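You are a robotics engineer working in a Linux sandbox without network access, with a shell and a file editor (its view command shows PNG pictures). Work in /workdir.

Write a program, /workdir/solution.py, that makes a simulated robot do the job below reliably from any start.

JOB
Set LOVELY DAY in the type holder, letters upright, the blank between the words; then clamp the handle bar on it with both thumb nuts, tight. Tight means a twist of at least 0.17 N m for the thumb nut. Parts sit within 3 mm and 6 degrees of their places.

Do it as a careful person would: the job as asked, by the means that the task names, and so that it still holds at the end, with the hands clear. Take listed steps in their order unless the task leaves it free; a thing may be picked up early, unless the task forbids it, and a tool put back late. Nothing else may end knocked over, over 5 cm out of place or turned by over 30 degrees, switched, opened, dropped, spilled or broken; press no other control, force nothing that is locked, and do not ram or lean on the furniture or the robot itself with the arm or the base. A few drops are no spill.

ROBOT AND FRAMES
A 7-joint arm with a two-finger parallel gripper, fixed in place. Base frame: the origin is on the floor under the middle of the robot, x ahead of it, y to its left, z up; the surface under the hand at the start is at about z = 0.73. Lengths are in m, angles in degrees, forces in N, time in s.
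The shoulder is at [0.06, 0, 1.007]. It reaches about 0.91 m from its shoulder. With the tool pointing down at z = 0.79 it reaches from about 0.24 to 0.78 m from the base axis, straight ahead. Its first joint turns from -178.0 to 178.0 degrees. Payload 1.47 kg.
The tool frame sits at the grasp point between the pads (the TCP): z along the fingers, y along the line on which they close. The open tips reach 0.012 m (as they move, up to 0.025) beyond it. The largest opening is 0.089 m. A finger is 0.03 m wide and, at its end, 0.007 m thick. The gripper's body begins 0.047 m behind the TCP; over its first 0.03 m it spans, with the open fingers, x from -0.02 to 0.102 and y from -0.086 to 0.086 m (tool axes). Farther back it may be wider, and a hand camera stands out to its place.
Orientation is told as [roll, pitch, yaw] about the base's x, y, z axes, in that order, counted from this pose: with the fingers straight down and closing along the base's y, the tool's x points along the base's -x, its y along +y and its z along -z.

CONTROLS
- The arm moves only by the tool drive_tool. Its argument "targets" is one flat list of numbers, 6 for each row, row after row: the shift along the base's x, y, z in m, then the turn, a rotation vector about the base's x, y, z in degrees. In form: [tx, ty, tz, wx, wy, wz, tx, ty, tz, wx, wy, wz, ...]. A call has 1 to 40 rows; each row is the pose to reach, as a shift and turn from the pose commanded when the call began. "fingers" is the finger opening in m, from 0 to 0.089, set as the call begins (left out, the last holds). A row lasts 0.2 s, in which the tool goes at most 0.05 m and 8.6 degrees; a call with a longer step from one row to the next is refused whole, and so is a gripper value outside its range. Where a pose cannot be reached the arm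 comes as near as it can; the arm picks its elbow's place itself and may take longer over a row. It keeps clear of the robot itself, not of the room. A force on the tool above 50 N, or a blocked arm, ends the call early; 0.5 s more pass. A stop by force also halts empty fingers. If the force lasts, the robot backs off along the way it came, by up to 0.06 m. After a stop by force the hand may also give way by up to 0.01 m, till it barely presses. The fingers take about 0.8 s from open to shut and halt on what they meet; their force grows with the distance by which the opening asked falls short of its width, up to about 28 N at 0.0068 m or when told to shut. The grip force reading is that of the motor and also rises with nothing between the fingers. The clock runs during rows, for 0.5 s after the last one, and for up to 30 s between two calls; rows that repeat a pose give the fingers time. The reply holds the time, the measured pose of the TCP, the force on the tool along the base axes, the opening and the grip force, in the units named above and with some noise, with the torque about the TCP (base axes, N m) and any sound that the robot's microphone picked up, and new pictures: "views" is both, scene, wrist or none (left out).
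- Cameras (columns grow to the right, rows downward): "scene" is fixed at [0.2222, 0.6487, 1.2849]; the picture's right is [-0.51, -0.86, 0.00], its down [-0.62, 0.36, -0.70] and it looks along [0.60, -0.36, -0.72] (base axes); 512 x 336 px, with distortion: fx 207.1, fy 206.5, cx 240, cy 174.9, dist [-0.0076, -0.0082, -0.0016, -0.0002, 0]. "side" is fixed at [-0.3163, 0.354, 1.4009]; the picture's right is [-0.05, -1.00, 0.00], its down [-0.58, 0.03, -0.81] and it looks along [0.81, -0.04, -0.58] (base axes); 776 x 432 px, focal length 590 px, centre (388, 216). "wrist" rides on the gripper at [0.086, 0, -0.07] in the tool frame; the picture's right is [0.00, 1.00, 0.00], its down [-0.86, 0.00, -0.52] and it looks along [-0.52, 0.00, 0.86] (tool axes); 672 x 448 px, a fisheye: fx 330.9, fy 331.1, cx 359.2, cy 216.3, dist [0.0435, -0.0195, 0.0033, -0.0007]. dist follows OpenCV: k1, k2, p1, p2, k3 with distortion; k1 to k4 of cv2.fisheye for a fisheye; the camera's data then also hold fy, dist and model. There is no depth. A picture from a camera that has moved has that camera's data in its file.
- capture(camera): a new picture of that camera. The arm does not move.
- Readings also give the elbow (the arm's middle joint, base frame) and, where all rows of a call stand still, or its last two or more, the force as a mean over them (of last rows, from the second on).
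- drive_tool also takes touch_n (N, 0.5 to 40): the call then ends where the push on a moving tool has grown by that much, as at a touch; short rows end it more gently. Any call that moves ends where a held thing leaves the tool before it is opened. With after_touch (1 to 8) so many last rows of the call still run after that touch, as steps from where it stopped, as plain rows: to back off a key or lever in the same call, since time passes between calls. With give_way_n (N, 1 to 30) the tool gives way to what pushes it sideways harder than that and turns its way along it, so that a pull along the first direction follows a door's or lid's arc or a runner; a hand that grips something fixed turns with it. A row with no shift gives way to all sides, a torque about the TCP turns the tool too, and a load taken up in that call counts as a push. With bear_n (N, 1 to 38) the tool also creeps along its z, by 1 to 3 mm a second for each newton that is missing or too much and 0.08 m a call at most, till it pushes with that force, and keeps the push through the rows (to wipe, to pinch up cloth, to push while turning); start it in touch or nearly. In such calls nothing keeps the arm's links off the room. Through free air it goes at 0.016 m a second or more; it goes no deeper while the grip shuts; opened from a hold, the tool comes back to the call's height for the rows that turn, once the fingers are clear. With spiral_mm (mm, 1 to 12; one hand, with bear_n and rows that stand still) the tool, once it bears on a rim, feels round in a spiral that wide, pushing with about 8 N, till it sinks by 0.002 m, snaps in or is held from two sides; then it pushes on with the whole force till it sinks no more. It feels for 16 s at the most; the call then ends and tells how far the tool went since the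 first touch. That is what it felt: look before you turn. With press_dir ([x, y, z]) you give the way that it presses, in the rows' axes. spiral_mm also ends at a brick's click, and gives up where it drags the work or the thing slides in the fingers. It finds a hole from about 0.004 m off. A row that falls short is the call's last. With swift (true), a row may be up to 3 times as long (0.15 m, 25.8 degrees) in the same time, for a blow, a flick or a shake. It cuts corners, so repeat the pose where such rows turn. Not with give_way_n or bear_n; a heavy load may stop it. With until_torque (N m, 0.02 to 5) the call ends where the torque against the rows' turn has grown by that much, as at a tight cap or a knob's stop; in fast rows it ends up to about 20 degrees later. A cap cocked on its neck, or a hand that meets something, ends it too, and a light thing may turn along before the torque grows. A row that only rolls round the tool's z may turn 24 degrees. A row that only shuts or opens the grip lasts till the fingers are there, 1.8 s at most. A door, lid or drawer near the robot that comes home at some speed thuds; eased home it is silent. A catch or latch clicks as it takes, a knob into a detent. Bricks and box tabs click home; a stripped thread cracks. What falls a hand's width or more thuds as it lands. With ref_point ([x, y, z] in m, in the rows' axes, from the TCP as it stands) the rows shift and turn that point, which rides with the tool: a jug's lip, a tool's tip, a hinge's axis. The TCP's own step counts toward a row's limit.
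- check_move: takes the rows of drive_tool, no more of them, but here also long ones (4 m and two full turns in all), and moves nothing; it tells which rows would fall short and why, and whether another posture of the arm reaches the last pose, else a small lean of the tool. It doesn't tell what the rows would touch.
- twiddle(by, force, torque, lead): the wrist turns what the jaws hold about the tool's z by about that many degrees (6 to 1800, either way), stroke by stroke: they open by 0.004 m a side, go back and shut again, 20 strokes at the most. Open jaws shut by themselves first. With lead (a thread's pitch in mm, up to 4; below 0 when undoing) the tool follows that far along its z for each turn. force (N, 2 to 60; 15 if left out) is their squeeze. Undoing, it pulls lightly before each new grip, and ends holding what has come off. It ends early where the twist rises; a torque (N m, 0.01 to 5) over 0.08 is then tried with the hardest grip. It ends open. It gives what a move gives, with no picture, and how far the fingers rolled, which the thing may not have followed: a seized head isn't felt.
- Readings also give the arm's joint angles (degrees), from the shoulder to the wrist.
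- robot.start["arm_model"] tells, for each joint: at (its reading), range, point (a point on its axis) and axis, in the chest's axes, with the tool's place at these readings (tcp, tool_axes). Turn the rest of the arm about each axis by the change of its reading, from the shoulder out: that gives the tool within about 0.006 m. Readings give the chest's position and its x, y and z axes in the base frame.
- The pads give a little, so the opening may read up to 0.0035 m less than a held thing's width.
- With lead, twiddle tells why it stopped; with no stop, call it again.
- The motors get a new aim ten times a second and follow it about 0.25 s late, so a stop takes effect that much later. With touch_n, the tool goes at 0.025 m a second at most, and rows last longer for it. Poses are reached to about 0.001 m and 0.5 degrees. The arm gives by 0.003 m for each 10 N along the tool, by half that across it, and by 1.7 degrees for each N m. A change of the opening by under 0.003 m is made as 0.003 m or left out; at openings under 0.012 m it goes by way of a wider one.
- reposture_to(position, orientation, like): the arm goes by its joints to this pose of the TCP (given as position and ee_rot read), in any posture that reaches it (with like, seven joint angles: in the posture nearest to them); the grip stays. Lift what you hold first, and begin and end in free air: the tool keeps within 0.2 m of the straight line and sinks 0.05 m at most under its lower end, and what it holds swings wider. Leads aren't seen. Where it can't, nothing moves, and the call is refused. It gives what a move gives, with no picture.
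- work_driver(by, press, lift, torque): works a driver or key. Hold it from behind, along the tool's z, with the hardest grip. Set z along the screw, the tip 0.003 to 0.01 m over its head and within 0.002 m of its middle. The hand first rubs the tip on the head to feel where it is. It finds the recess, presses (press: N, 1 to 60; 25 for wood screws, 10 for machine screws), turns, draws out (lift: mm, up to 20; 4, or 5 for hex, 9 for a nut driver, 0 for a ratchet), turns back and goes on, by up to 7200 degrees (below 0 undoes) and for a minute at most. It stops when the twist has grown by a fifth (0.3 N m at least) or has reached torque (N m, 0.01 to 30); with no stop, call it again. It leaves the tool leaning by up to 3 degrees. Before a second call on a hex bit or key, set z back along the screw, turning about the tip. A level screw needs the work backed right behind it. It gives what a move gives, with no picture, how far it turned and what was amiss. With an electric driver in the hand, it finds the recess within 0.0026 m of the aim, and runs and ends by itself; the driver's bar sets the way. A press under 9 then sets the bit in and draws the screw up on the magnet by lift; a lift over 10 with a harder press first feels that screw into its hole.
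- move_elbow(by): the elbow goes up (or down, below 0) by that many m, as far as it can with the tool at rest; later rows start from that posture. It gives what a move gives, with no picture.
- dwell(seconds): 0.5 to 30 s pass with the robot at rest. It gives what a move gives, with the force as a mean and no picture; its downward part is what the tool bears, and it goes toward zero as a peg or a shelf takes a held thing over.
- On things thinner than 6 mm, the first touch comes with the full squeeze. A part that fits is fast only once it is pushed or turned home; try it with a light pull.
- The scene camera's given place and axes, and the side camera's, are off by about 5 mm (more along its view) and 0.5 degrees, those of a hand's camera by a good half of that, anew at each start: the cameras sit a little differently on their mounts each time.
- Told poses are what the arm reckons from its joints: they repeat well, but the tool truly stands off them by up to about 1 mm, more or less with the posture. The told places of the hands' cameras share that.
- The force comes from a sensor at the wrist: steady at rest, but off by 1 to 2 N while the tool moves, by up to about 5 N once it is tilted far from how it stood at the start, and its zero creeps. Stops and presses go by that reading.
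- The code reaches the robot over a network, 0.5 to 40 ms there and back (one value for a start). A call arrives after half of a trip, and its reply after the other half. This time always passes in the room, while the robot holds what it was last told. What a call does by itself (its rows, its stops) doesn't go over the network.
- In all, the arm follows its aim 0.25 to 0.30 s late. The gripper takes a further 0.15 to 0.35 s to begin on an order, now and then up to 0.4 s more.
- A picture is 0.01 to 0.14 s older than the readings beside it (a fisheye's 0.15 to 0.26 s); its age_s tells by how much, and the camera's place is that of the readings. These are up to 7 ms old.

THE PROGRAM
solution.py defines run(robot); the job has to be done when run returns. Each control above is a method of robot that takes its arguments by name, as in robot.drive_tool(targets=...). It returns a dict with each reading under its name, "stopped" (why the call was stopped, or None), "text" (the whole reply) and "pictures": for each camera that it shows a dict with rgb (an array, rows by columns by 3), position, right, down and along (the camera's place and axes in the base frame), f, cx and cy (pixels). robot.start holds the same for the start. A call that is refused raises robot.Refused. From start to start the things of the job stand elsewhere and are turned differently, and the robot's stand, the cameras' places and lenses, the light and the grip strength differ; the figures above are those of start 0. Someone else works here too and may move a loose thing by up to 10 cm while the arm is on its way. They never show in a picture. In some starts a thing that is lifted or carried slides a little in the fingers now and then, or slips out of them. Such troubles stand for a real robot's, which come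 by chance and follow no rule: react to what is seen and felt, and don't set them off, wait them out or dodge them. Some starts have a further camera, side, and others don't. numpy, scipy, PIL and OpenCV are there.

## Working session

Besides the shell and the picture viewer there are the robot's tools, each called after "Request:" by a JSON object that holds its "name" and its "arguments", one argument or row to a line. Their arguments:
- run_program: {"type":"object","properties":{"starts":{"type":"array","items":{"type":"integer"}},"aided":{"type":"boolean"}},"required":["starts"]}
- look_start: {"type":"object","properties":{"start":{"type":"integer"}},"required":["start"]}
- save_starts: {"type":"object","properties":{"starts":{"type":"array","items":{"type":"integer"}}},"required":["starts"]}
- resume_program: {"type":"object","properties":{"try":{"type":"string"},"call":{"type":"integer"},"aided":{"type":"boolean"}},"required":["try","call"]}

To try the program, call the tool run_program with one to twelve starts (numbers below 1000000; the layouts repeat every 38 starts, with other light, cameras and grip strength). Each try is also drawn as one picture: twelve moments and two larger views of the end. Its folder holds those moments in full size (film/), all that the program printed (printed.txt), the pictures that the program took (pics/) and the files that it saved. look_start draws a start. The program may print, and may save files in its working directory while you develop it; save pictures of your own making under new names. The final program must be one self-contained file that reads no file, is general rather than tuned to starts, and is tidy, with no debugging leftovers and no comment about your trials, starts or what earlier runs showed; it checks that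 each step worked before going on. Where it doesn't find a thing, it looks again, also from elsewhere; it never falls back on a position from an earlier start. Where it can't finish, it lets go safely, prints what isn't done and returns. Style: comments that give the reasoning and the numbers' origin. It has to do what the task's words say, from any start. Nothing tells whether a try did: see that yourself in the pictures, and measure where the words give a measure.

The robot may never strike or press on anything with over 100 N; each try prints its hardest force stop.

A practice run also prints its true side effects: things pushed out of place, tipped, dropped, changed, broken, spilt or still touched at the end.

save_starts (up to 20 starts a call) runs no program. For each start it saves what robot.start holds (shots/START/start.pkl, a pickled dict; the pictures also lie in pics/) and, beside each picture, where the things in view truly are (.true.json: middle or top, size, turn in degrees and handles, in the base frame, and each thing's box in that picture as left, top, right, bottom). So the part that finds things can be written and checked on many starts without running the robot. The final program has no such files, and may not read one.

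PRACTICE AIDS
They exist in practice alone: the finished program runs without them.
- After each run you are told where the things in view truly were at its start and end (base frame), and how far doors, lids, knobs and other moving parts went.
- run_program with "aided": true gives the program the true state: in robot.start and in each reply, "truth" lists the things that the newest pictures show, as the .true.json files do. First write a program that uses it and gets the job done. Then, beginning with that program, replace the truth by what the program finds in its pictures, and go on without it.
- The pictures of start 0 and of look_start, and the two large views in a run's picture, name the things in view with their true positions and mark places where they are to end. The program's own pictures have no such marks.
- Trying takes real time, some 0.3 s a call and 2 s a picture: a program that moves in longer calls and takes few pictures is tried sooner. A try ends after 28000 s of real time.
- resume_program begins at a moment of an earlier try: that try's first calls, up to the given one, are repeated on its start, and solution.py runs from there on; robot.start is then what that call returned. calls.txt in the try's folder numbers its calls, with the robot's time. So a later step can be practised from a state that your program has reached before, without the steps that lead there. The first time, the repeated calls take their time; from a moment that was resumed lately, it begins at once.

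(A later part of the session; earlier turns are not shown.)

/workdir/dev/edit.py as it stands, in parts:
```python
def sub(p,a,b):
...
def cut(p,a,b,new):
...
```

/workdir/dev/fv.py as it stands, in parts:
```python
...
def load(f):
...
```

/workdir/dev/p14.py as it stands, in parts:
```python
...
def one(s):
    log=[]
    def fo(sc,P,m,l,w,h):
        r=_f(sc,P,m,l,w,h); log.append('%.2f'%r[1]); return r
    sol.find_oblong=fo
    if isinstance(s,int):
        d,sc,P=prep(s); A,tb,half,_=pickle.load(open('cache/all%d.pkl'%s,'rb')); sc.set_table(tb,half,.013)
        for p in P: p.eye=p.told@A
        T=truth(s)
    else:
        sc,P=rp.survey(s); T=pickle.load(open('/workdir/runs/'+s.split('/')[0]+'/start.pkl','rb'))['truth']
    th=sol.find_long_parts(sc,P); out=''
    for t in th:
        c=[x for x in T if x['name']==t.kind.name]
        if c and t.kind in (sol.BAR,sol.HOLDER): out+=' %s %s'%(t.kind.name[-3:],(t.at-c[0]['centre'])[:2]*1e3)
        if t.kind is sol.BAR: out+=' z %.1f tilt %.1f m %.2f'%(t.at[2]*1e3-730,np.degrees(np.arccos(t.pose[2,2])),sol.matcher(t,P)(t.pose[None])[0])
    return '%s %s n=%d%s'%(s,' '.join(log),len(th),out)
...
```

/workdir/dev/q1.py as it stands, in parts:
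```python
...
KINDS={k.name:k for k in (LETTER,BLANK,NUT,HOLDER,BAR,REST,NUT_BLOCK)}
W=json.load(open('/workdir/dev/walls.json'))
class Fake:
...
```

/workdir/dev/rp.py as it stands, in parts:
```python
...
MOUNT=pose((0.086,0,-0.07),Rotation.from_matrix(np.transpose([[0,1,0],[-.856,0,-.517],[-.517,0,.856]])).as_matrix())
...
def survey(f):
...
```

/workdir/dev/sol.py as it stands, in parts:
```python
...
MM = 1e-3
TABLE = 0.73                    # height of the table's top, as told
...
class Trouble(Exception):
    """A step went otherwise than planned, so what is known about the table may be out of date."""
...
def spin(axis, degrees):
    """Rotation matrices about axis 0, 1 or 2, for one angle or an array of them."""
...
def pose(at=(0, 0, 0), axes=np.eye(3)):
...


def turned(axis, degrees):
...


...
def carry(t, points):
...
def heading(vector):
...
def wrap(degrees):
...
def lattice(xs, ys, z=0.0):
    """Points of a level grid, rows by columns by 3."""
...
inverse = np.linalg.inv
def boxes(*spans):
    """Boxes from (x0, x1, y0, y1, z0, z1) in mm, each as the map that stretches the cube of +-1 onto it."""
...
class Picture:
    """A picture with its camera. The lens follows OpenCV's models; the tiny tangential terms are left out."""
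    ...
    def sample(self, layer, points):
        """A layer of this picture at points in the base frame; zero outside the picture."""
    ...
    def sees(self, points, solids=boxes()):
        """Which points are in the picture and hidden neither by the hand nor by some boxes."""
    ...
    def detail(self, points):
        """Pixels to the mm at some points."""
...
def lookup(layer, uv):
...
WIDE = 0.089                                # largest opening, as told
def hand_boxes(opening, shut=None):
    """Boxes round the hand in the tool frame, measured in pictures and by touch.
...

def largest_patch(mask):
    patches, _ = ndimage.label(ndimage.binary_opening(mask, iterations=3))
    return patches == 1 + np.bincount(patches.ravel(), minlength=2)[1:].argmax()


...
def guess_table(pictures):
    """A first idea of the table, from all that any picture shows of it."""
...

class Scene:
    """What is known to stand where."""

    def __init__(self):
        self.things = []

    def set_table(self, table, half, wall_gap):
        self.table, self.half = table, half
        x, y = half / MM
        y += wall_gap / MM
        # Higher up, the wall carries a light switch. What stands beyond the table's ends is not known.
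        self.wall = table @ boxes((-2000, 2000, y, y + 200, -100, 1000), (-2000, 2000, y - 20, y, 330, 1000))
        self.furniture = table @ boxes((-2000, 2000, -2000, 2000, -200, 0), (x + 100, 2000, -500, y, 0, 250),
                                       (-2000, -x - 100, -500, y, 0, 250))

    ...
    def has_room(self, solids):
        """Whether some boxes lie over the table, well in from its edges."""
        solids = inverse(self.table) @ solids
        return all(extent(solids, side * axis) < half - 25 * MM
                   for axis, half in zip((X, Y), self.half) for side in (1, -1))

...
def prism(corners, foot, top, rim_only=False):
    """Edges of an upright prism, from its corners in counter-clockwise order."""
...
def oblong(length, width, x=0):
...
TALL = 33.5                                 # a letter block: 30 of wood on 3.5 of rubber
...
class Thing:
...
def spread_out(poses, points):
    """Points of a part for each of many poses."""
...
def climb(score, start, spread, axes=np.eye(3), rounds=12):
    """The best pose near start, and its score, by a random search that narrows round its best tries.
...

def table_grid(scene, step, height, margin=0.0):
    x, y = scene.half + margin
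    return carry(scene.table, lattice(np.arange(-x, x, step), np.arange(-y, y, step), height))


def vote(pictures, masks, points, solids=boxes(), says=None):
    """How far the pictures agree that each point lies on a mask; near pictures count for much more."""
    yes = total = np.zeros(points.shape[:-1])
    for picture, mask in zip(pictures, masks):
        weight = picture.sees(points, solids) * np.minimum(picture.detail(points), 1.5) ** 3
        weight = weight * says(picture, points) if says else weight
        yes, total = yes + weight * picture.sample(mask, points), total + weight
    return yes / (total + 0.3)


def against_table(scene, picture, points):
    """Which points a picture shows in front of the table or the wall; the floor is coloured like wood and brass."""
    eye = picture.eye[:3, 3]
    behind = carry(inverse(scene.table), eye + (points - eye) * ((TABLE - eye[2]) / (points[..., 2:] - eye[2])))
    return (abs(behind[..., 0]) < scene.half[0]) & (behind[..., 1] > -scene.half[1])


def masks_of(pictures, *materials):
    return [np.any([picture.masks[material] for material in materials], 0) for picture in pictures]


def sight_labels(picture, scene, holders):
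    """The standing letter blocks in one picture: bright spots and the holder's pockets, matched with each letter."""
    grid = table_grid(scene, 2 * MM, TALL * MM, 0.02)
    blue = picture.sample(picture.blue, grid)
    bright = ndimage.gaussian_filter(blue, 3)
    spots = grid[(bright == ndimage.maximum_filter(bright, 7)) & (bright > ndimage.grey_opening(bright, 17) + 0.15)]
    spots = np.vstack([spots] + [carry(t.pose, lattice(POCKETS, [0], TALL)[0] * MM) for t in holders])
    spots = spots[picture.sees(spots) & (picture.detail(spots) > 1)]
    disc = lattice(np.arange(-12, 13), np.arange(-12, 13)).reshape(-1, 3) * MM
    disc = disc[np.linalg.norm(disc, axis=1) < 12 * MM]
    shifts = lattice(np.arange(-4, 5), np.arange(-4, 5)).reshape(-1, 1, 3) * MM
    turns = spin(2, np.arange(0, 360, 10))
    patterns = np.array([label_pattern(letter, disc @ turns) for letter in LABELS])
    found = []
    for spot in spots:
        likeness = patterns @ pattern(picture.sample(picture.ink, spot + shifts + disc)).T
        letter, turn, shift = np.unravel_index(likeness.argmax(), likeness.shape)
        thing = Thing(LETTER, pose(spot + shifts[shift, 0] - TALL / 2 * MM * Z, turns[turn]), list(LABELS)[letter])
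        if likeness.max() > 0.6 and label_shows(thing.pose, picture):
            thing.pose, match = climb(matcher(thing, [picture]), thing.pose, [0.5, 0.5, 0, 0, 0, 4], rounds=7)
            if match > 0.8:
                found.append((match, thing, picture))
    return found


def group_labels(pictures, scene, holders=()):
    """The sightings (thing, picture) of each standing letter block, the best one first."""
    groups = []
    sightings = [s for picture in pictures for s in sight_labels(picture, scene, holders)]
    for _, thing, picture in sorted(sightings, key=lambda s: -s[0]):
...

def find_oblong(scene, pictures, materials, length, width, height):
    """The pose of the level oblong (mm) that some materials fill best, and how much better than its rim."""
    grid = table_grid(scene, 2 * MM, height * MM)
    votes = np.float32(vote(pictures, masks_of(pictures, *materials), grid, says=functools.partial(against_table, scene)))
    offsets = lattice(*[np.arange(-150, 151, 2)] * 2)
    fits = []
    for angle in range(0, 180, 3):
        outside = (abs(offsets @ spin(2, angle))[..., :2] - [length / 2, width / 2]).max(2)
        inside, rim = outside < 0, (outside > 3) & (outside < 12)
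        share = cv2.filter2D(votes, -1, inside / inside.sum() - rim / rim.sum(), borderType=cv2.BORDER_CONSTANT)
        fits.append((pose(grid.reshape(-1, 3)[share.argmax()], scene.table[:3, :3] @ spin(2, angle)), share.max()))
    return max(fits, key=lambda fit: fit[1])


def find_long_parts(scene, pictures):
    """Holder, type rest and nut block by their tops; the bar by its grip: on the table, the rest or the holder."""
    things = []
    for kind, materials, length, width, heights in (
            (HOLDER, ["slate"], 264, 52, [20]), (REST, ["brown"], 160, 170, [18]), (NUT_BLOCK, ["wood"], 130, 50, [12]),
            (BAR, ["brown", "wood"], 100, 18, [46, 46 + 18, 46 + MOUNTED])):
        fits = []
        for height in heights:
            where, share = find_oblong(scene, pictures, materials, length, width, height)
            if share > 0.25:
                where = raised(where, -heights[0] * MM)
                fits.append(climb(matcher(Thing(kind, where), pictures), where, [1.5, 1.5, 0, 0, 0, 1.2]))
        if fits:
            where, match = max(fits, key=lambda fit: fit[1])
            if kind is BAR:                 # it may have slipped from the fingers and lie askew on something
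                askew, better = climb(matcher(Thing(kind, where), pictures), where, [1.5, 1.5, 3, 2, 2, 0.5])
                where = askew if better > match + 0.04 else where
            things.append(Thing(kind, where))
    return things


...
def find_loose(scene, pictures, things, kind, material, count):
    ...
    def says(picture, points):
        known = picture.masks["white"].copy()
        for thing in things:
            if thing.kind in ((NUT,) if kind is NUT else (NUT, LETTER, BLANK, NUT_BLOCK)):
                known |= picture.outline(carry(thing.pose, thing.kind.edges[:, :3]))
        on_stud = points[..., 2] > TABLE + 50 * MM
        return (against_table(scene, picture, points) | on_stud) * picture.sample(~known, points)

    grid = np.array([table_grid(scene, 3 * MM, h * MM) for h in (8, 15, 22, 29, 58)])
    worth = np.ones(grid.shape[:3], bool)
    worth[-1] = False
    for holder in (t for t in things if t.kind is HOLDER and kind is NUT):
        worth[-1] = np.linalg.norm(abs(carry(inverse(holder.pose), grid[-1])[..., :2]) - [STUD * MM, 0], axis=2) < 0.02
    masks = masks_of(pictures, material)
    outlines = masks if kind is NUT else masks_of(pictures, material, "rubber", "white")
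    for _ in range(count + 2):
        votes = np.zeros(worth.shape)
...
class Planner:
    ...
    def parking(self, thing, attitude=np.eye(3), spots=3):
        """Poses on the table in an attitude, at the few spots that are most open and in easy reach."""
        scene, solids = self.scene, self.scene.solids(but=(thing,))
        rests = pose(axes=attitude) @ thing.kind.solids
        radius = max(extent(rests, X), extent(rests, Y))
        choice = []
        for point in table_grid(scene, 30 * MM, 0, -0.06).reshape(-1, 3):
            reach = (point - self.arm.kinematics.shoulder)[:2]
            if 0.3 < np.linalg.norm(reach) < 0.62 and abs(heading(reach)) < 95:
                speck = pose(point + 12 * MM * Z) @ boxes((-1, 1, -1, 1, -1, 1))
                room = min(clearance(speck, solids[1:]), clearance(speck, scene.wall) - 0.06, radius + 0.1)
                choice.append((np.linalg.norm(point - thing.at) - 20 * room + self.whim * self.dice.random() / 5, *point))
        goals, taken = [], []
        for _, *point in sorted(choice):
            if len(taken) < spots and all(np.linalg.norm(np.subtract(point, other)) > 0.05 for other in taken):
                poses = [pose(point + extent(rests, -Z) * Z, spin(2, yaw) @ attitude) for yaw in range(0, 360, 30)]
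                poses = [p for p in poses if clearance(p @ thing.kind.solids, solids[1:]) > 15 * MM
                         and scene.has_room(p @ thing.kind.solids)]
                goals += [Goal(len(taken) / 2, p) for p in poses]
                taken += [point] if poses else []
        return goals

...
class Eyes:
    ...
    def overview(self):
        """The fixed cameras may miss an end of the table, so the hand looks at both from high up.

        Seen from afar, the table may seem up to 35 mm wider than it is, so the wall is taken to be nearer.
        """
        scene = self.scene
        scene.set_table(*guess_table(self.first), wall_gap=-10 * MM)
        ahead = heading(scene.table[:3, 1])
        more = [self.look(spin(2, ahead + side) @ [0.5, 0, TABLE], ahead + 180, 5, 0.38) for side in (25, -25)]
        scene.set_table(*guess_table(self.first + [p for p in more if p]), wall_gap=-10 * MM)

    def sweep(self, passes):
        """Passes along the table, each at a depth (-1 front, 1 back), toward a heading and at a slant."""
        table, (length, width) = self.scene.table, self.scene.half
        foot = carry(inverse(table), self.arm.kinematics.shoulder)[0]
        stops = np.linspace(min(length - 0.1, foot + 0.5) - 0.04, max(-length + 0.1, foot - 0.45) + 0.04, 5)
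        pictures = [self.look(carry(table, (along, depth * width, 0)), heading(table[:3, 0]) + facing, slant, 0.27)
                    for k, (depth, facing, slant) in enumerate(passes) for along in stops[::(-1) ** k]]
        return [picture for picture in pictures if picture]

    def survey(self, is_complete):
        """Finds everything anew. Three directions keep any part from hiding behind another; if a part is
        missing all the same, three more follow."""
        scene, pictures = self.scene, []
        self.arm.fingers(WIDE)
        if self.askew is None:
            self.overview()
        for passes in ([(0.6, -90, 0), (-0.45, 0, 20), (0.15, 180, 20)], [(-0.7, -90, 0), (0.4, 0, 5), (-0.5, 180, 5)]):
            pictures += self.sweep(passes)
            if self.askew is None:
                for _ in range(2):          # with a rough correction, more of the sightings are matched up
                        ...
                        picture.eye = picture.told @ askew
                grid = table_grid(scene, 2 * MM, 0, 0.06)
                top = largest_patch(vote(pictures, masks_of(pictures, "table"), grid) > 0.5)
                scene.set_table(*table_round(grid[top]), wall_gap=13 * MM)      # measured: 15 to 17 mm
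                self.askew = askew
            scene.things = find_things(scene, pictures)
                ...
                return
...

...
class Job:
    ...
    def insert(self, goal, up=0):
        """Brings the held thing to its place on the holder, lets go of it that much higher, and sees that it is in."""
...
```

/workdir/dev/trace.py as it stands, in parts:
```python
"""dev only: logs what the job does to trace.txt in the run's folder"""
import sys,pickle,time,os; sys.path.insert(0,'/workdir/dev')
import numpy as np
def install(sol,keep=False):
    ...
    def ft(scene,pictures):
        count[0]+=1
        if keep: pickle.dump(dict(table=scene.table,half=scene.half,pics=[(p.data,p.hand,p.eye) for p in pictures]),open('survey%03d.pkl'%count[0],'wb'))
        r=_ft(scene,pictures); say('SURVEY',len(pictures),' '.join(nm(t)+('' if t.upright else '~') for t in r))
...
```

```bash
cd /workdir/dev; export OMP_NUM_THREADS=1 OPENBLAS_NUM_THREADS=1; cp -r parts parts_046; cat > /tmp/e.py <<'E'
import sys; sys.path.insert(0,'/workdir/dev')
from edit import *
cut(60,'def vote(','def against_table','')
cut(60,'def masks_of','def sight_labels','')
cut(60,'def table_grid','def against_table','')
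s=open('/workdir/dev/parts/20_picture.py').read().rstrip('\n')+'''


def masks_of(pictures, *materials):
    return [np.any([picture.masks[material] for material in materials], 0) for picture in pictures]


def vote(pictures, masks, points, solids=boxes(), says=None):
    """How far the pictures agree that each point lies on a mask; near pictures count for much more."""
    yes = total = np.zeros(points.shape[:-1])
    for picture, mask in zip(pictures, masks):
        weight = picture.sees(points, solids) * np.minimum(picture.detail(points), 1.5) ** 3
        weight = weight * says(picture, points) if says else weight
        yes, total = yes + weight * picture.sample(mask, points), total + weight
    return yes / (total + 0.3)


def fit_oblong(grid, votes, length, width):
    """The pose of the oblong (mm) that the votes on a level grid fill best, and how much better than its rim."""
    along = (grid[0, 1] - grid[0, 0]) / MM
    step = np.linalg.norm(along)
    reach = int(np.hypot(length, width) / 2 / step) + 7
    offsets = lattice(*[np.arange(-reach, reach + 1) * step] * 2)
    fits = []
    for angle in range(0, 180, 3):
        outside = (abs(offsets @ spin(2, angle))[..., :2] - [length / 2, width / 2]).max(2) / step
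        inside, rim = outside < 0, (outside > 1.5) & (outside < 6)
        share = cv2.filter2D(votes, -1, inside / inside.sum() - rim / rim.sum(), borderType=cv2.BORDER_CONSTANT)
        fits.append((pose(grid.reshape(-1, 3)[share.argmax()], spin(2, heading(along) + angle)), share.max()))
    return max(fits, key=lambda fit: fit[1])


'''
open('/workdir/dev/parts/20_picture.py','w').write(s)
cut(40,'def largest_patch','class Scene','''HALF = np.array([542, 210]) * MM            # half the length and half the width of the table's top, measured


def table_grid(table, step, height, margin=0.0):
    x, y = HALF + margin
    return carry(table, lattice(np.arange(-x, x, step), np.arange(-y, y, step), height))


def find_table(pictures):
    """The pose of the table's top, with x along it and y toward the wall.

    It is the oblong of the table's size that the pictures agree on best, so it matters little if one of them
    misses an end or takes a door for the table. What none of them shows counts neither way.
    """
    masks = [mask - 0.4 for mask in masks_of(pictures, "table")]
    grid = lattice(*[np.arange(-1.2, 1.2, 10 * MM)] * 2, TABLE)
    rough, share = fit_oblong(grid, vote(pictures, masks, grid), *(2 * HALF / MM))
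    if share < 0.05:
        raise Trouble("the table is not in sight")
    rough = rough @ turned(2, 180 * (rough[:3, 1] @ rough[:3, 3] < 0))
    votes = vote(pictures, masks, table_grid(rough, 2 * MM, 0, 0.08))
    rims = np.array([prism(oblong(*(2 * HALF / MM + 2 * out)), 0, 0, True)[:, :3] for out in (-20, -9, -4, -1.5)])

    def contrast(poses):
        """How much more table there is on lines just inside the edge than on lines just outside it."""
        total = 0
        for out in (-18, -8, -4, -1.5, 1.5, 4, 8, 18):
            rim = spread_out(inverse(rough) @ poses, prism(oblong(*(2 * HALF / MM + 2 * out)), 0, 0, True)[:, :3])
            total -= np.sign(out) * lookup(votes, (rim[..., :2] + HALF + 0.08) / (2 * MM)).mean(1)
        return total
    return climb(contrast, rough, [10, 10, 0, 0, 0, 1])[0]


''')
sub(40,'''    rims = np.array([prism(oblong(*(2 * HALF / MM + 2 * out)), 0, 0, True)[:, :3] for out in (-20, -9, -4, -1.5)])
''','')
sub(40,'''    def set_table(self, table, half, wall_gap):
        self.table, self.half = table, half
        x, y = half / MM''','''    def set_table(self, table, wall_gap):
        self.table = table
        x, y = HALF / MM''')
sub(40,'zip((X, Y), self.half)','zip((X, Y), HALF)')
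sub(60,'(abs(behind[..., 0]) < scene.half[0]) & (behind[..., 1] > -scene.half[1])','(abs(behind[..., 0]) < HALF[0]) & (behind[..., 1] > -HALF[1])')
cut(60,'def find_oblong','def find_long_parts','')
sub(60,'''            where, share = find_oblong(scene, pictures, materials, length, width, height)
''','''            grid = table_grid(scene.table, 2 * MM, height * MM)
            votes = vote(pictures, masks_of(pictures, *materials), grid, says=functools.partial(against_table, scene))
            where, share = fit_oblong(grid, votes, length, width)
''')
sub(60,'table_grid(scene, 2 * MM, TALL','table_grid(scene.table, 2 * MM, TALL')
sub(60,'table_grid(scene, 3 * MM','table_grid(scene.table, 3 * MM')
sub(65,'table_grid(scene, 30','table_grid(scene.table, 30')
sub(70,'scene.set_table(*guess_table(self.first), wall_gap=-10 * MM)','scene.set_table(find_table(self.first), wall_gap=-10 * MM)')
sub(70,'scene.set_table(*guess_table(self.first + [p for p in more if p]), wall_gap=-10 * MM)','scene.set_table(find_table(self.first + [p for p in more if p]), wall_gap=-10 * MM)')
sub(70,'table, (length, width) = self.scene.table, self.scene.half','table, (length, width) = self.scene.table, HALF')
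cut(70,'                grid = table_grid(scene, 2 * MM, 0, 0.06)','                self.askew = askew','''                scene.set_table(find_table(pictures), wall_gap=13 * MM)         # measured: 15 to 17 mm
''')
E
python3 /tmp/e.py; sh build.sh
sed -i -E "s/set_table\(tb,half,/set_table(tb,/; s/set_table\((d|s)\['table'\],(d|s)\['half'\],/set_table(\1['table'],/" rp.py resume.py q1.py p14.py; sed -i "s/half=scene.half,//" trace.py
cat > t5.py <<'E'
from rp import *
import multiprocessing as mp,re
W=json.load(open('walls.json'))
import sol
def one(f):
    s=int(re.findall(r'(\d+)/pics',f)[0]); P=[]
    for g in sorted(glob.glob(f.replace('wrist','*'))):
        d=json.load(open(g[:-3]+'json')); d['rgb']=np.array(Image.open(g).convert('RGB')); p=Picture(d)
        if 'wrist' in g: p.hand=p.told@inverse(MOUNT)@hand_boxes(WIDE)
        P.append(p)
    n,b=W[str(s%38)]; b=round((b+.02)/.05)*.05-.016
    sh=[]; fo=sol.fit_oblong
    def fo2(*a): r=fo(*a); sh.append(r[1]); return r
    sol.fit_oblong=fo2
    t0=time.time()
    try: t=find_table(P)
    except Trouble: return (s,s%38,len(P),999,999,0,sh[0])
    finally: sol.fit_oblong=fo
    return s,s%38,len(P),wrap(heading(t[:3,1])-n),(t[:3,3]@spin(2,n)[:,0]+.21-b)*1e3,t[:3,3]@spin(2,n-90)[:,0]*1e3,sh[0],time.time()-t0
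fs={}
for f in glob.glob('/workdir/runs/*/pics/000_wrist.png')+glob.glob('/workdir/shots/*/pics/000_wrist.png'):
    s=int(re.findall(r'(\d+)/pics',f)[0])
    if f.split('/')[2]=='shots' or 'resum' not in f: fs.setdefault(s,f)
lo=int(sys.argv[1]) if len(sys.argv)>1 else 0
with mp.Pool(2) as p: R=p.map(one,[fs[s] for s in sorted(fs) if s>=lo])
print(len(R),'time',np.mean([r[7] for r in R if len(r)>7]))
for l in range(38):
    print(l,' | '.join('%d/%d a%.1f b%.0f x%.0f s%.2f'%(r[0],*r[2:7]) for r in R if r[1]==l))
E
ls ../shots/3 ../shots/3/pics; time python3 t5.py
```

```text
../shots/3:
all.json
pics
start.pkl

../shots/3/pics:
000_scene.json
000_scene.png
000_scene.true.json
000_side.json
000_side.png
000_side.true.json
000_wrist.json
000_wrist.png
000_wrist.true.json
111 time 0.9959948836146174
0 0/3 a-0.8 b-3 x60 s0.30 | 38/3 a-0.4 b-2 x56 s0.31 | 76/3 a0.1 b-2 x54 s0.25 | 152/3 a-0.0 b3 x66 s0.28 | 190/3 a-0.4 b-5 x57 s0.31
1 1/3 a-0.8 b2 x196 s0.25 | 39/3 a0.5 b-3 x212 s0.30 | 115/3 a-0.2 b5 x208 s0.24
2 2/3 a-0.0 b3 x155 s0.26 | 40/3 a-0.1 b3 x157 s0.29 | 116/3 a-0.4 b-5 x157 s0.27 | 154/3 a-0.5 b-8 x158 s0.28
3 3/3 a0.3 b-7 x48 s0.33 | 41/3 a-0.3 b-3 x59 s0.33 | 117/3 a0.1 b-4 x61 s0.31
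4 4/3 a0.4 b-6 x152 s0.31 | 42/3 a0.1 b-2 x152 s0.26 | 118/3 a0.2 b-3 x158 s0.26
5 5/3 a-0.0 b-2 x111 s0.32 | 43/3 a-0.6 b-3 x110 s0.26 | 119/3 a0.1 b-1 x105 s0.32
6 6/3 a0.2 b-5 x108 s0.27 | 44/3 a0.1 b-3 x102 s0.30 | 120/3 a0.1 b-1 x105 s0.31
7 7/3 a0.1 b1 x68 s0.33 | 45/3 a-0.4 b-2 x47 s0.32 | 121/3 a-0.1 b-1 x61 s0.37 | 159/3 a0.4 b-4 x51 s0.33
8 8/3 a-0.4 b-6 x66 s0.22 | 46/3 a-0.1 b-2 x50 s0.31 | 122/3 a-0.0 b-1 x56 s0.27
9 9/3 a-0.0 b1 x7 s0.29 | 47/3 a-0.0 b2 x7 s0.29 | 123/3 a-0.0 b-3 x7 s0.28
10 10/3 a-1.0 b-2 x58 s0.30 | 48/3 a0.3 b2 x62 s0.33 | 124/3 a0.0 b-5 x52 s0.29 | 162/3 a-1.2 b-1 x71 s0.28
11 11/3 a0.1 b-3 x114 s0.30 | 49/3 a0.2 b2 x107 s0.30 | 125/3 a0.2 b-1 x108 s0.32
12 12/3 a-1.0 b3 x61 s0.29 | 50/3 a-0.2 b-5 x55 s0.30 | 126/3 a0.4 b3 x64 s0.28
13 13/3 a-0.9 b-7 x121 s0.29 | 51/3 a0.2 b-2 x109 s0.28 | 127/3 a-1.3 b-4 x109 s0.29
14 14/3 a-0.7 b-4 x208 s0.29 | 52/3 a-0.8 b-5 x221 s0.27 | 128/3 a-0.5 b-7 x208 s0.24 | 166/3 a-0.0 b-2 x215 s0.31
15 15/3 a-1.0 b1 x104 s0.29 | 53/3 a-0.1 b-3 x98 s0.31 | 129/3 a0.0 b-4 x113 s0.29
16 16/3 a-0.1 b-4 x14 s0.27 | 168/3 a-0.3 b-4 x6 s0.29
17 17/3 a0.0 b-4 x151 s0.27 | 169/3 a-0.2 b-2 x170 s0.24
18 18/3 a0.4 b-3 x173 s0.30 | 170/3 a0.0 b-0 x163 s0.30
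19 19/3 a0.3 b0 x150 s0.37 | 171/3 a-0.0 b3 x150 s0.26
20 20/3 a-0.4 b-2 x60 s0.31 | 58/3 a0.0 b-2 x62 s0.31 | 134/3 a0.3 b3 x50 s0.31 | 172/3 a0.3 b-0 x56 s0.35
21 21/3 a0.3 b-1 x7 s0.26 | 59/3 a0.2 b-5 x7 s0.23 | 135/3 a-0.5 b-0 x2 s0.29
22 22/3 a0.1 b-2 x206 s0.38 | 174/3 a-0.0 b-2 x210 s0.31
23 23/3 a-0.2 b-0 x211 s0.29 | 137/3 a-0.2 b5 x245 s0.28
24 24/3 a0.1 b-1 x54 s0.33 | 62/3 a0.2 b1 x66 s0.31 | 176/3 a-0.2 b1 x52 s0.32
25 25/3 a-1.0 b-3 x3 s0.28 | 63/3 a0.0 b-2 x9 s0.33 | 139/3 a-0.2 b-3 x9 s0.33 | 177/3 a-0.3 b-1 x1 s0.33
26 26/3 a-0.0 b-1 x147 s0.27 | 64/3 a-1.0 b2 x141 s0.30 | 178/3 a-0.4 b-2 x160 s0.26
27 27/3 a-0.3 b-3 x52 s0.32 | 179/3 a0.0 b-1 x73 s0.31
28 28/3 a0.2 b3 x3 s0.31 | 180/3 a-0.2 b0 x5 s0.34
29 29/3 a-0.0 b-3 x55 s0.34 | 143/3 a-0.1 b-0 x45 s0.30
30 30/3 a0.0 b-1 x208 s0.26 | 68/3 a-0.6 b1 x201 s0.27 | 144/3 a-0.8 b0 x204 s0.27 | 182/3 a0.1 b3 x204 s0.28
31 31/3 a0.3 b-6 x10 s0.31 | 183/3 a0.5 b-1 x9 s0.30
32 32/3 a0.4 b-1 x159 s0.28 | 70/3 a-0.0 b-3 x156 s0.32 | 184/3 a-0.3 b-2 x148 s0.29
33 33/3 a-0.4 b-8 x54 s0.30 | 71/3 a0.4 b-4 x56 s0.27 | 147/3 a0.3 b-4 x72 s0.29
34 34/3 a-0.2 b1 x53 s0.31 | 186/3 a0.0 b4 x61 s0.33
35 35/3 a-0.1 b-5 x165 s0.26 | 73/3 a-0.9 b-3 x161 s0.25 | 149/3 a-0.0 b-3 x159 s0.29
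36 36/3 a0.1 b-3 x151 s0.27 | 74/3 a0.2 b-4 x158 s0.30 | 188/3 a-0.4 b5 x144 s0.30
37 37/3 a0.0 b3 x102 s0.30 | 189/3 a0.4 b1 x106 s0.34
real	1m7.104s
user	2m6.147s
sys	0m4.091s
```

```bash
cd /workdir/dev; export OMP_NUM_THREADS=1 OPENBLAS_NUM_THREADS=1
sed -i "s/        if 'wrist' in g: p.hand/        if 'side' in g and os.environ.get('NOSIDE'): continue\n        if 'wrist' in g: p.hand/; s/import multiprocessing as mp,re/import multiprocessing as mp,re,os/" t5.py
cat >> t5.py <<'E'
X={l:np.median([r[5] for r in R if r[1]==l]) for l in range(38)}
print('MAX angle %.1f back %.0f..%.0f along %.0f share %.2f'%(max(abs(r[3]) for r in R),min(r[4] for r in R),max(r[4] for r in R),max(abs(r[5]-X[r[1]]) for r in R),min(r[6] for r in R)))
E
NOSIDE=1 python3 t5.py | tail -12
```

```text
27 27/2 a0.4 b-8 x51 s0.21 | 179/2 a0.0 b-1 x62 s0.21
28 28/2 a-0.2 b-0 x3 s0.25 | 180/2 a-0.0 b2 x4 s0.22
29 29/2 a0.1 b-2 x55 s0.20 | 143/2 a0.0 b0 x58 s0.20
30 30/2 a0.1 b-1 x224 s0.18 | 68/2 a-0.0 b-0 x200 s0.19 | 144/2 a-0.0 b-5 x203 s0.18 | 182/2 a-0.2 b2 x204 s0.19
31 31/2 a0.0 b-8 x10 s0.18 | 183/2 a0.5 b0 x10 s0.18
32 32/2 a0.2 b-2 x159 s0.20 | 70/2 a0.1 b-3 x154 s0.19 | 184/2 a0.1 b1 x148 s0.21
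33 33/2 a0.2 b-11 x55 s0.18 | 71/2 a0.2 b-6 x56 s0.20 | 147/2 a0.2 b-3 x106 s0.16
34 34/2 a0.5 b-2 x52 s0.23 | 186/2 a0.5 b2 x53 s0.24
35 35/2 a0.1 b-4 x165 s0.19 | 73/2 a0.1 b-9 x160 s0.15 | 149/2 a-0.2 b-3 x157 s0.18
36 36/2 a0.0 b-4 x156 s0.18 | 74/2 a0.1 b-5 x159 s0.21 | 188/2 a1.3 b-2 x142 s0.20
37 37/2 a0.4 b-12 x104 s0.18 | 189/2 a0.0 b-5 x106 s0.23
MAX angle 1.3 back -17..4 along 426 share 0.15
```

```bash
cd /workdir/dev; export OMP_NUM_THREADS=1 OPENBLAS_NUM_THREADS=1; cat > t6.py <<'E'
from rp import *
import multiprocessing as mp,re
W=json.load(open('walls.json'))
def one(f):
    s=int(re.findall(r'start(\d+)',f)[0]); sc,P=survey(f.split('runs/')[1]); n,b=W[str(s%38)]; b=round((b+.02)/.05)*.05
    t0=time.time(); t=find_table(P); o=sc.table
    return '%d a %.2f (%.2f) gap %.1f x %.1f t %.1f'%(s,wrap(heading(t[:3,1])-n),wrap(heading(o[:3,1])-n),(b-t[:3,3]@spin(2,n)[:,0]-.21)*1e3,(t[:3,3]-o[:3,3])@o[:3,0]*1e3,time.time()-t0)
fs=[f for f in sorted(glob.glob('/workdir/runs/04[236]_*/survey001.pkl'))]
with mp.Pool(2) as p:
    for r in p.imap(one,fs): print(r)
E
python3 t6.py; for s in 177 182; do echo == $s; grep -vE "inhand|held|twists|refit|lower" ../runs/046_start$s/trace.txt | cut -c1-150 | grep -B2 -A2 "LET GO" | head -70; done
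```

```text
127 a -0.00 (0.00) gap 15.3 x 0.4 t 3.8
128 a 0.04 (-0.00) gap 15.0 x -0.1 t 3.4
129 a -0.01 (-0.01) gap 14.7 x -0.3 t 3.2
134 a -0.06 (0.00) gap 15.9 x -0.5 t 3.1
135 a -0.06 (0.00) gap 15.2 x -0.1 t 3.9
137 a -0.02 (0.00) gap 15.6 x -0.9 t 3.3
139 a -0.01 (-0.01) gap 15.8 x 0.2 t 3.7
143 a -0.01 (-0.00) gap 14.9 x 0.0 t 4.1
144 a 0.01 (-0.00) gap 15.7 x 0.4 t 3.1
147 a 0.12 (0.00) gap 16.0 x -0.2 t 3.2
149 a 0.00 (0.00) gap 15.2 x -0.0 t 3.4
159 a 0.00 (0.00) gap 16.1 x 0.5 t 3.8
152 a 0.02 (0.01) gap 15.4 x 0.3 t 4.6
168 a -0.11 (-0.00) gap 16.2 x -1.0 t 5.4
169 a 0.01 (0.00) gap 14.6 x -0.5 t 4.0
170 a -0.01 (0.00) gap 15.5 x -0.6 t 6.0
171 a -0.01 (-0.00) gap 14.6 x -0.9 t 4.7
174 a 0.00 (0.00) gap 16.2 x 0.0 t 5.0
176 a -0.01 (0.00) gap 16.2 x -0.5 t 3.5
178 a 0.06 (0.14) gap 15.1 x 0.1 t 4.8
179 a 0.04 (0.06) gap 15.8 x -0.5 t 3.5
180 a 0.15 (0.00) gap 15.2 x -0.4 t 3.4
183 a 0.01 (-0.02) gap 15.7 x 0.3 t 3.5
184 a -0.09 (0.00) gap 16.2 x 0.1 t 3.5
152 a 0.02 (0.01) gap 15.1 x 0.0 t 4.5
162 a -0.01 (0.00) gap 15.7 x 0.4 t 3.8
166 a 0.06 (0.08) gap 15.2 x 0.2 t 4.1
172 a 0.06 (0.00) gap 15.0 x -0.3 t 4.6
177 a 0.12 (0.00) gap 16.8 x -0.2 t 4.6
182 a 0.00 (-0.06) gap 14.7 x 0.1 t 3.6
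184 a -0.01 (0.00) gap 16.1 x -0.4 t 3.7
186 a 0.07 (0.00) gap 14.7 x -0.8 t 3.9
188 a 0.00 (0.00) gap 15.3 x 1.0 t 4.5
189 a 0.06 (0.00) gap 16.5 x -250.6 t 5.1
190 a 0.01 (0.02) gap 14.7 x 0.7 t 4.9
== 177
  334    SHORT [-4.2  1.7  0.0] [0.0 0.1 0.2] {'fingers': 0.02} [ 67.8  10.6  -0.1 124.8   0.0  44.7  92.7] []
  392 SURVEY 15 holder rest block bar Y L L D O V A ? ? nut nut _
  392 LET GO 0.0883 None | no way was found to move the letter block
  479 SURVEY 15 holder rest block bar L Y L D O V A ? ? nut nut _
  479 LET GO 0.0883 None | no way was found to move the letter block
  563 SURVEY 15 holder rest block bar Y L L D V O A E ? nut nut _
  563 PICK ? [246.7 462.3 746.7] tilt 0 grip [ 0.0  0.0 30.8] w 20
  598 LET GO 0.0365 None | the letter block is not where it should be
  652 SURVEY 15 holder rest block bar Y ? ? D ? A ? ? ? nut nut _
  652 PICK ? [399.7 308.1 746.7] tilt 0 grip [ 6.0  0.0 30.8] w 20
--
  849 PARK [113.7 613.5 746.8]
  872 PICK ? [246.9 462.3 746.7] tilt 0 grip [ 0.0  0.0 30.8] w 20
  885 LET GO 0.0359 stopped in row 2: the force on the tool changed by as much as was asked; the commanded pose now lies on the row's line, as far alo
  940 SURVEY 15 holder rest block bar L Y L V D O A E ? nut nut _
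  940 PICK ? [245.9 463.1 746.7] tilt 0 grip [ 0.0 -0.0 30.8] w 20
  982 LET GO 0.0359 stopped in row 2: the force on the tool changed by as much as was asked; the commanded pose now lies on the row's line, as far alo
 1035 SURVEY 15 holder rest block bar L L Y V D O A E ? nut nut _
 1035 PICK ? [246.9 462.5 746.7] tilt 0 grip [ 6.0  0.0 30.8] w 20
 1073 LET GO 0.0359 None | the letter block is not where it should be
 1122 SURVEY 15 holder rest block bar L Y L V D O A E nut nut _ ?~
 1122 PICK ? [234.7 453.7 747.8] tilt 0 grip [-2.9  0.0 32.7] w 16
--
 1688 SURVEY 15 holder rest block bar ? ? ? ? ? A ? ? ? nut nut
 1688 PICK nut [656.8 291.7 738.5] tilt 0 grip [-0.0  0.0 22.5] w 24
 1731 LET GO 0.0 None | the thumb nut is not in the fingers
 1790 SURVEY 15 holder rest block bar ? ? ? ? ? ? ? ? ? nut nut
 1790 PICK nut [458.5 117.6 751.1] tilt 0 grip [-6.0  0.0 22.5] w 24
== 182
  181 SURVEY 15 holder rest block bar V L D A O Y L Y nut nut ?~ _
  181 PICK ? [203.9 492.1 737.0] tilt 36 grip [ 1.7  0.0 30.3] w 20
  221 LET GO 0.0 None | the letter block is not in the fingers
  290 SURVEY 15 holder rest block bar D V L Y O A L Y nut nut ?~ _
  290 PICK ? [277.9 478.3 737.1] tilt 36 grip [ 1.7 -0.0 30.3] w 20
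```

```bash
cd /workdir; grep -vE "twists" runs/046_start177/trace.txt | cut -c1-170 | head -90; cat runs/046_start177/printed.txt; ls runs/046_start177/*.pkl | grep survey | tr '\n' ' '; grep -B8 "LET GO" runs/046_start182/trace.txt | cut -c1-170
```

```text
   59 SURVEY 15 holder rest block bar L L O Y D V ? A nut nut ?~ _
   59 PICK ? [541.8 502.5 746.7] tilt 12 grip [-3.7  0.0 32.0] w 20
   98    refit ? m 0.61 d [ 0.7 -1.3  0.0] r [ 0.0  0.0 -0.1] ERR [-1.5 -0.8 -0.3] yaw 0 tilt 0/0
  101    lower short -0.1 xy [0.5 0.1] tilt 12 [-0.9  0.6 -0.6] 
  103 PARK [644.0  40.7 746.8]
  111    held ? ERR [ 1.0 -0.1  0.9] yaw -0 tilt 0/0 toolx [ 1.0 -0.0 -0.2]
  115    lower short 2.1 xy [0.3 0.4] tilt 12 [-0.3  0.2  0.3] stopped in row 2: the force on the tool 
  133    refit ? m 0.57 d [-1.2 -0.2  0.0] r [ 0.0  0.0 -0.2] ERR [-0.2 -0.5 -0.2] yaw -0 tilt 0/0
  133 PICK ? [243.0 408.7 740.1] tilt 36 grip [-2.8  0.0 32.1] w 16
  144    refit ? m 0.54 d [-0.2 -0.3  0.0] r [-0.0  0.0  2.7] ERR [-1.2 -0.5  0.1] yaw -0 tilt 90/89
  147    lower short 0.3 xy [ 0.2 -0.5] tilt 36 [-1.8  1.2 -0.9] 
  150 PARK [ 28.8 613.5 746.8]
  158    held ? ERR [ 0.5 -0.3 -0.2] yaw 0 tilt 2/0 toolx [0.0 0.6 0.8]
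  161    lower short 1.0 xy [ 0.0 -0.4] tilt 53 [-2.6  1.3  0.8] 
  179    refit ? m 0.56 d [-1.3 -0.4  0.0] r [0.0 0.0 0.1] ERR [-0.5  0.1 -0.2] yaw 0 tilt 0/0
  179 PICK L [131.6 539.5 746.7] tilt 0 grip [-0.0  0.0 30.8] w 20
  190    refit L m 0.99 d [0.7 0.8 0.0] r [0.0 0.0 0.1] ERR [ 0.3  0.2 -0.3] yaw -0 tilt 0/0
  193    lower short 0.5 xy [ 0.2 -0.3] tilt 0 [-0.3  0.4  0.3] 
  198    held L ERR [-0.3  0.9  0.0] yaw -0 tilt 0/0 toolx [-0.0  1.0 -0.0]
  198    refit holder m 0.63 d [ 0.2 -0.6  0.0] r [ 0.0  0.0 -0.2] ERR [-0.7 -1.3  0.0] yaw -0 tilt 0/0
  200    lower short -0.1 xy [0.0 0.2] tilt 0 [-0.1  0.4  0.1] 
  202    lower short 11.7 xy [-0.2  0.8] tilt 0 [ 0.1  1.2 -0.1] stopped in row 1: the force on the tool 
  204    PRESS (8,) {} sank 10.7 [-1.0  2.2  3.2] 
  204    eased 0.2 up 0 xy [0.2 0.8] [-0.5  4.5 -1.2] grip 28.2
  208    refit L m 0.98 d [0.4 0.1 0.0] r [0.0 0.0 0.0] ERR [-0.1 -1.2 -0.2] yaw -0 tilt 0/0
  208 PICK O [424.8 544.3 746.7] tilt 0 grip [ 0.0 -0.0 30.8] w 16
  216    refit O m 0.96 d [0.5 0.3 0.0] r [0.0 0.0 0.1] ERR [-0.8 -0.4 -0.3] yaw 0 tilt 0/0
  218    lower short 0.4 xy [ 0.1 -0.4] tilt 0 [-0.5  0.4  0.1] 
  230    held O ERR [1.0 0.8 0.1] yaw -0 tilt 0/0 toolx [1.0 0.0 0.0]
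  230    refit holder m 0.81 d [-0.5 -0.1  0.0] r [0.0 0.0 0.1] ERR [-1.2 -1.3  0.0] yaw -0 tilt 0/0
  233    lower short 0.2 xy [ 0.1 -0.5] tilt 0 [-0.3  0.3  0.1] 
  234    lower short 1.9 xy [0.7 0.3] tilt 0 [1.4 2.7 1.0] 
  234    eased 13.4 up 12 xy [0.7 0.3] [1.4 2.7 1.0] grip 27.7
  237    refit O m 0.97 d [ 0.4 -0.3  0.0] r [0.0 0.0 0.0] ERR [-0.1 -0.7 -0.2] yaw -0 tilt 0/0
  237 PICK V [395.3 520.8 746.7] tilt 0 grip [-6.0  0.0 30.8] w 20
  242    refit V m 0.98 d [ 0.3 -0.3  0.0] r [0.0 0.0 0.1] ERR [-1.4 -0.5 -0.3] yaw 1 tilt 0/0
  245    lower short 0.8 xy [-0.1 -0.4] tilt 0 [-0.4  0.4 -0.3] 
  250    held V ERR [-0.8 -0.1 -0.1] yaw -0 tilt 1/0 toolx [ 0.0 -1.0  0.0]
  250    refit holder m 0.58 d [0.0 1.0 0.0] r [0.0 0.0 0.0] ERR [-1.2 -0.3  0.0] yaw -0 tilt 0/0
  253    lower short -0.2 xy [-0.2  0.3] tilt 0 [-0.4  0.6  0.1] 
  255    lower short 1.0 xy [0.1 0.2] tilt 0 [0.0 0.5 0.7] stopped in row 1: the force on the tool 
  255    eased -0.0 up 0 xy [0.1 0.2] [0.0 0.5 0.7] grip 27.8
  258    refit V m 0.98 d [-0.1  0.1  0.0] r [0.0 0.0 0.0] ERR [-0.9 -0.2 -0.2] yaw -0 tilt 0/0
  258 PICK E [642.8  40.5 746.8] tilt 0 grip [-6.0  0.0 30.8] w 20
  265    refit E m 0.97 d [-0.3 -0.3  0.0] r [ 0.0  0.0 -0.0] ERR [-0.5 -0.8 -0.2] yaw 0 tilt 0/0
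  267    lower short -0.2 xy [-0.6  1.1] tilt 0 [-0.3  0.3  0.1] 
  276    held E ERR [-0.1  0.3 -0.2] yaw -1 tilt 0/0 toolx [ 0.0 -1.0 -0.0]
  276    refit holder m 0.59 d [-0.2 -0.3  0.0] r [0.0 0.0 0.0] ERR [-1.4 -0.6  0.0] yaw -0 tilt 0/0
  279    lower short -0.2 xy [ 0.1 -1.1] tilt 0 [-0.5  0.3  0.0] 
  280    lower short 13.2 xy [0.5 0.5] tilt 0 [ 0.0  1.0 -0.5] stopped in row 1: the force on the tool 
  282    PRESS (8,) {} sank 11.9 [-0.5  1.9  3.3] 
  283    eased 0.5 up 0 xy [0.5 0.4] [ 1.5  4.2 -2.1] grip 27.8
  286    refit E m 0.97 d [0.0 0.1 0.0] r [0.0 0.0 0.0] ERR [-0.3 -0.5 -0.2] yaw -0 tilt 0/0
  286 PICK L [311.1 696.8 746.7] tilt 12 grip [ 8.3  0.0 32.0] w 20
  299    refit L m 0.98 d [0.5 0.4 0.0] r [ 0.0  0.0 -0.1] ERR [-0.4 -0.8 -0.3] yaw -0 tilt 0/0
  302    lower short -0.2 xy [ 0.3 -0.6] tilt 12 [-0.7  0.2 -0.1] 
  310    held L ERR [0.1 1.1 0.6] yaw -1 tilt 1/0 toolx [-0.0  1.0 -0.2]
  310    refit holder m 0.87 d [ 0.8 -0.3  0.0] r [ 0.0  0.0 -0.3] ERR [-0.6 -0.9  0.0] yaw -0 tilt 0/0
  313    lower short -0.2 xy [-0.5  0.3] tilt 12 [ 0.6 -0.1  0.4] 
  315    lower short 0.4 xy [-0.1  0.6] tilt 12 [-0.5  0.8 -0.1] 
  315    eased 8.4 up 9 xy [-0.1  0.6] [-0.5  0.8 -0.1] grip 27.7
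  318    refit L m 0.99 d [ 0.5 -0.1  0.0] r [0.0 0.0 0.0] ERR [ 0.6 -0.0 -0.2] yaw -0 tilt 0/0
  318 PICK Y [214.6 453.4 746.7] tilt 0 grip [ 6.0  0.0 30.8] w 20
  326    refit Y m 0.98 d [-0.4 -0.0  0.0] r [0.0 0.0 0.1] ERR [-0.8 -0.6 -0.3] yaw -1 tilt 0/0
  328    lower short 0.2 xy [0.5 0.2] tilt 0 [-0.3  0.1  0.1] 
  333 LET GO 0.0 the held thing left the tool; the commanded pose is now the measured one | the held thing left the tool
  334    SHORT [-4.2  1.7  0.0] [0.0 0.1 0.2] {'fingers': 0.02} [ 67.8  10.6  -0.1 124.8   0.0  44.7  92.7] []
  392 SURVEY 15 holder rest block bar Y L L D O V A ? ? nut nut _
  392 LET GO 0.0883 None | no way was found to move the letter block
  479 SURVEY 15 holder rest block bar L Y L D O V A ? ? nut nut _
  479 LET GO 0.0883 None | no way was found to move the letter block
  563 SURVEY 15 holder rest block bar Y L L D V O A E ? nut nut _
  563 PICK ? [246.7 462.3 746.7] tilt 0 grip [ 0.0  0.0 30.8] w 20
  598    refit ? m 0.32 d [0.8 1.6 0.0] r [0.0 0.0 7.6] ERR [12.5 10.0 -0.3] yaw -2 tilt 49/0
  598 LET GO 0.0365 None | the letter block is not where it should be
  652 SURVEY 15 holder rest block bar Y ? ? D ? A ? ? ? nut nut _
  652 PICK ? [399.7 308.1 746.7] tilt 0 grip [ 6.0  0.0 30.8] w 20
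  690    refit ? m 0.78 d [ 2.9 -2.4  0.0] r [0.0 0.0 0.0] ERR [ 0.6 -1.3 -1.3] yaw 0 tilt 0/0
  693    lower short 0.1 xy [0.3 0.2] tilt 0 [-0.4 -0.6  0.0] 
  696 PARK [665.2 -22.9 746.8]
  699    held ? ERR [-1.9 -1.0  1.7] yaw 0 tilt 0/0 toolx [0.9 0.5 0.0]
  703    lower short 2.2 xy [0.2 0.1] tilt 0 [-0.7 -0.4  0.1] stopped in row 2: the force on the tool 
  721    refit ? m 0.69 d [1.7 0.6 0.0] r [0.0 0.0 1.6] ERR [-0.1 -0.4 -0.2] yaw 2 tilt 0/0
  721 PICK ? [399.6 386.8 746.7] tilt 0 grip [ 6.0 -0.0 30.8] w 20
  728    refit ? m 0.74 d [-0.7  1.2  0.0] r [ 0.0  0.0 -1.8] ERR [-1.1  1.0 -1.3] yaw -2 tilt 0/0
  730    lower short -0.3 xy [-0.2 -0.1] tilt 0 [-0.3 -0.6  0.1] 
  733 PARK [516.7 252.8 746.8]
  739    held ? ERR [-0.4  0.1 -1.3] yaw -0 tilt 0/0 toolx [0.9 0.5 0.0]
  743    lower short 0.1 xy [-0.1 -0.1] tilt 0 [ 0.0 -0.4 -0.3] 
  760    refit ? m 0.63 d [-0.2 -0.4  0.0] r [0.0 0.0 1.7] ERR [-0.4 -0.5 -0.2] yaw 2 tilt 0/0
Looking again: the held thing left the tool.
Looking again: no way was found to move the letter block.
Looking again: no way was found to move the letter block.
Looking again: the letter block is not where it should be.
Looking again: the fingers met something beside the letter block.
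Looking again: the fingers met something beside the letter block.
Looking again: the letter block is not where it should be.
Looking again: the held thing left the tool.
Looking again: the held thing left the tool.
Looking again: the thumb nut is not in the fingers.
Looking again: the thumb nut is not in the fingers.
Done: the type is set and clamped.
runs/046_start177/survey001.pkl runs/046_start177/survey022.pkl runs/046_start177/survey023.pkl runs/046_start177/survey024.pkl runs/046_start177/survey026.pkl runs/046_start177/survey038.pkl runs/046_start177/survey040.pkl runs/046_start177/survey042.pkl runs/046_start177/survey052.pkl runs/046_start177/survey092.pkl runs/046_start177/survey094.pkl runs/046_start177/survey099.pkl    66 SURVEY 15 holder rest block bar V O L D A Y L Y nut nut ?~ _
   66 PICK ? [285.5 458.2 738.3] tilt 36 grip [ 1.9  0.0 29.9] w 20
  104    refit ? m 0.57 d [-0.3 -0.1  0.0] r [-0.0 -0.0  3.0] ERR [0.3 0.1 0.3] yaw 69 tilt 90/93
  108    lower short 0.1 xy [-0.0 -0.0] tilt 36 [-0.5  0.3  0.4] 
  110 PARK [233.3 537.5 746.8]
  118    held ? ERR [ 0.1  0.5 -0.5] yaw 1 tilt 2/0 toolx [0.3 0.5 0.8]
  119 LET GO 0.0 stopped in row 1: the held thing left the tool; the commanded pose is now the measured one | the letter block is not in the fingers
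  181 SURVEY 15 holder rest block bar V L D A O Y L Y nut nut ?~ _
  181 PICK ? [203.9 492.1 737.0] tilt 36 grip [ 1.7  0.0 30.3] w 20
  216    refit ? m 0.54 d [1.7 0.6 0.0] r [ 0.0 -0.0  1.1] ERR [ 0.6  0.6 -1.0] yaw 0 tilt 90/90
  220    lower short -0.3 xy [ 0.2 -0.3] tilt 36 [0.1 0.3 0.4] 
  221 LET GO 0.0 None | the letter block is not in the fingers
--
  379    refit holder m 0.57 d [ 0.5 -0.4  0.0] r [ 0.0  0.0 -0.0] ERR [-0.6 -0.1  0.0] yaw 0 tilt 0/0
  382    lower short -0.2 xy [-0.2 -0.2] tilt 0 [0.2 0.1 0.4] 
  383    lower short 0.9 xy [ 0.3 -0.3] tilt 0 [-0.6 -0.4  2.3] 
  383    eased -0.1 up 0 xy [ 0.3 -0.3] [-0.6 -0.4  2.3] grip 21.9
  387    refit L m 0.98 d [0.3 0.2 0.0] r [0.0 0.0 0.0] ERR [ 0.1  0.1 -0.2] yaw 0 tilt 0/0
  387 PICK O [609.2 438.2 746.7] tilt 12 grip [-4.4 -0.0 35.5] w 20
  399    refit O m 0.92 d [-0.3 -0.5  0.0] r [0.0 0.0 0.5] ERR [-0.1 -0.3 -0.3] yaw 0 tilt 0/0
  401    lower short -0.0 xy [0.1 0.5] tilt 12 [0.2 0.1 0.4] 
  404 LET GO 0.0 stopped in row 5: the held thing left the tool; the commanded pose is now the measured one | the letter block is not in the fingers
```

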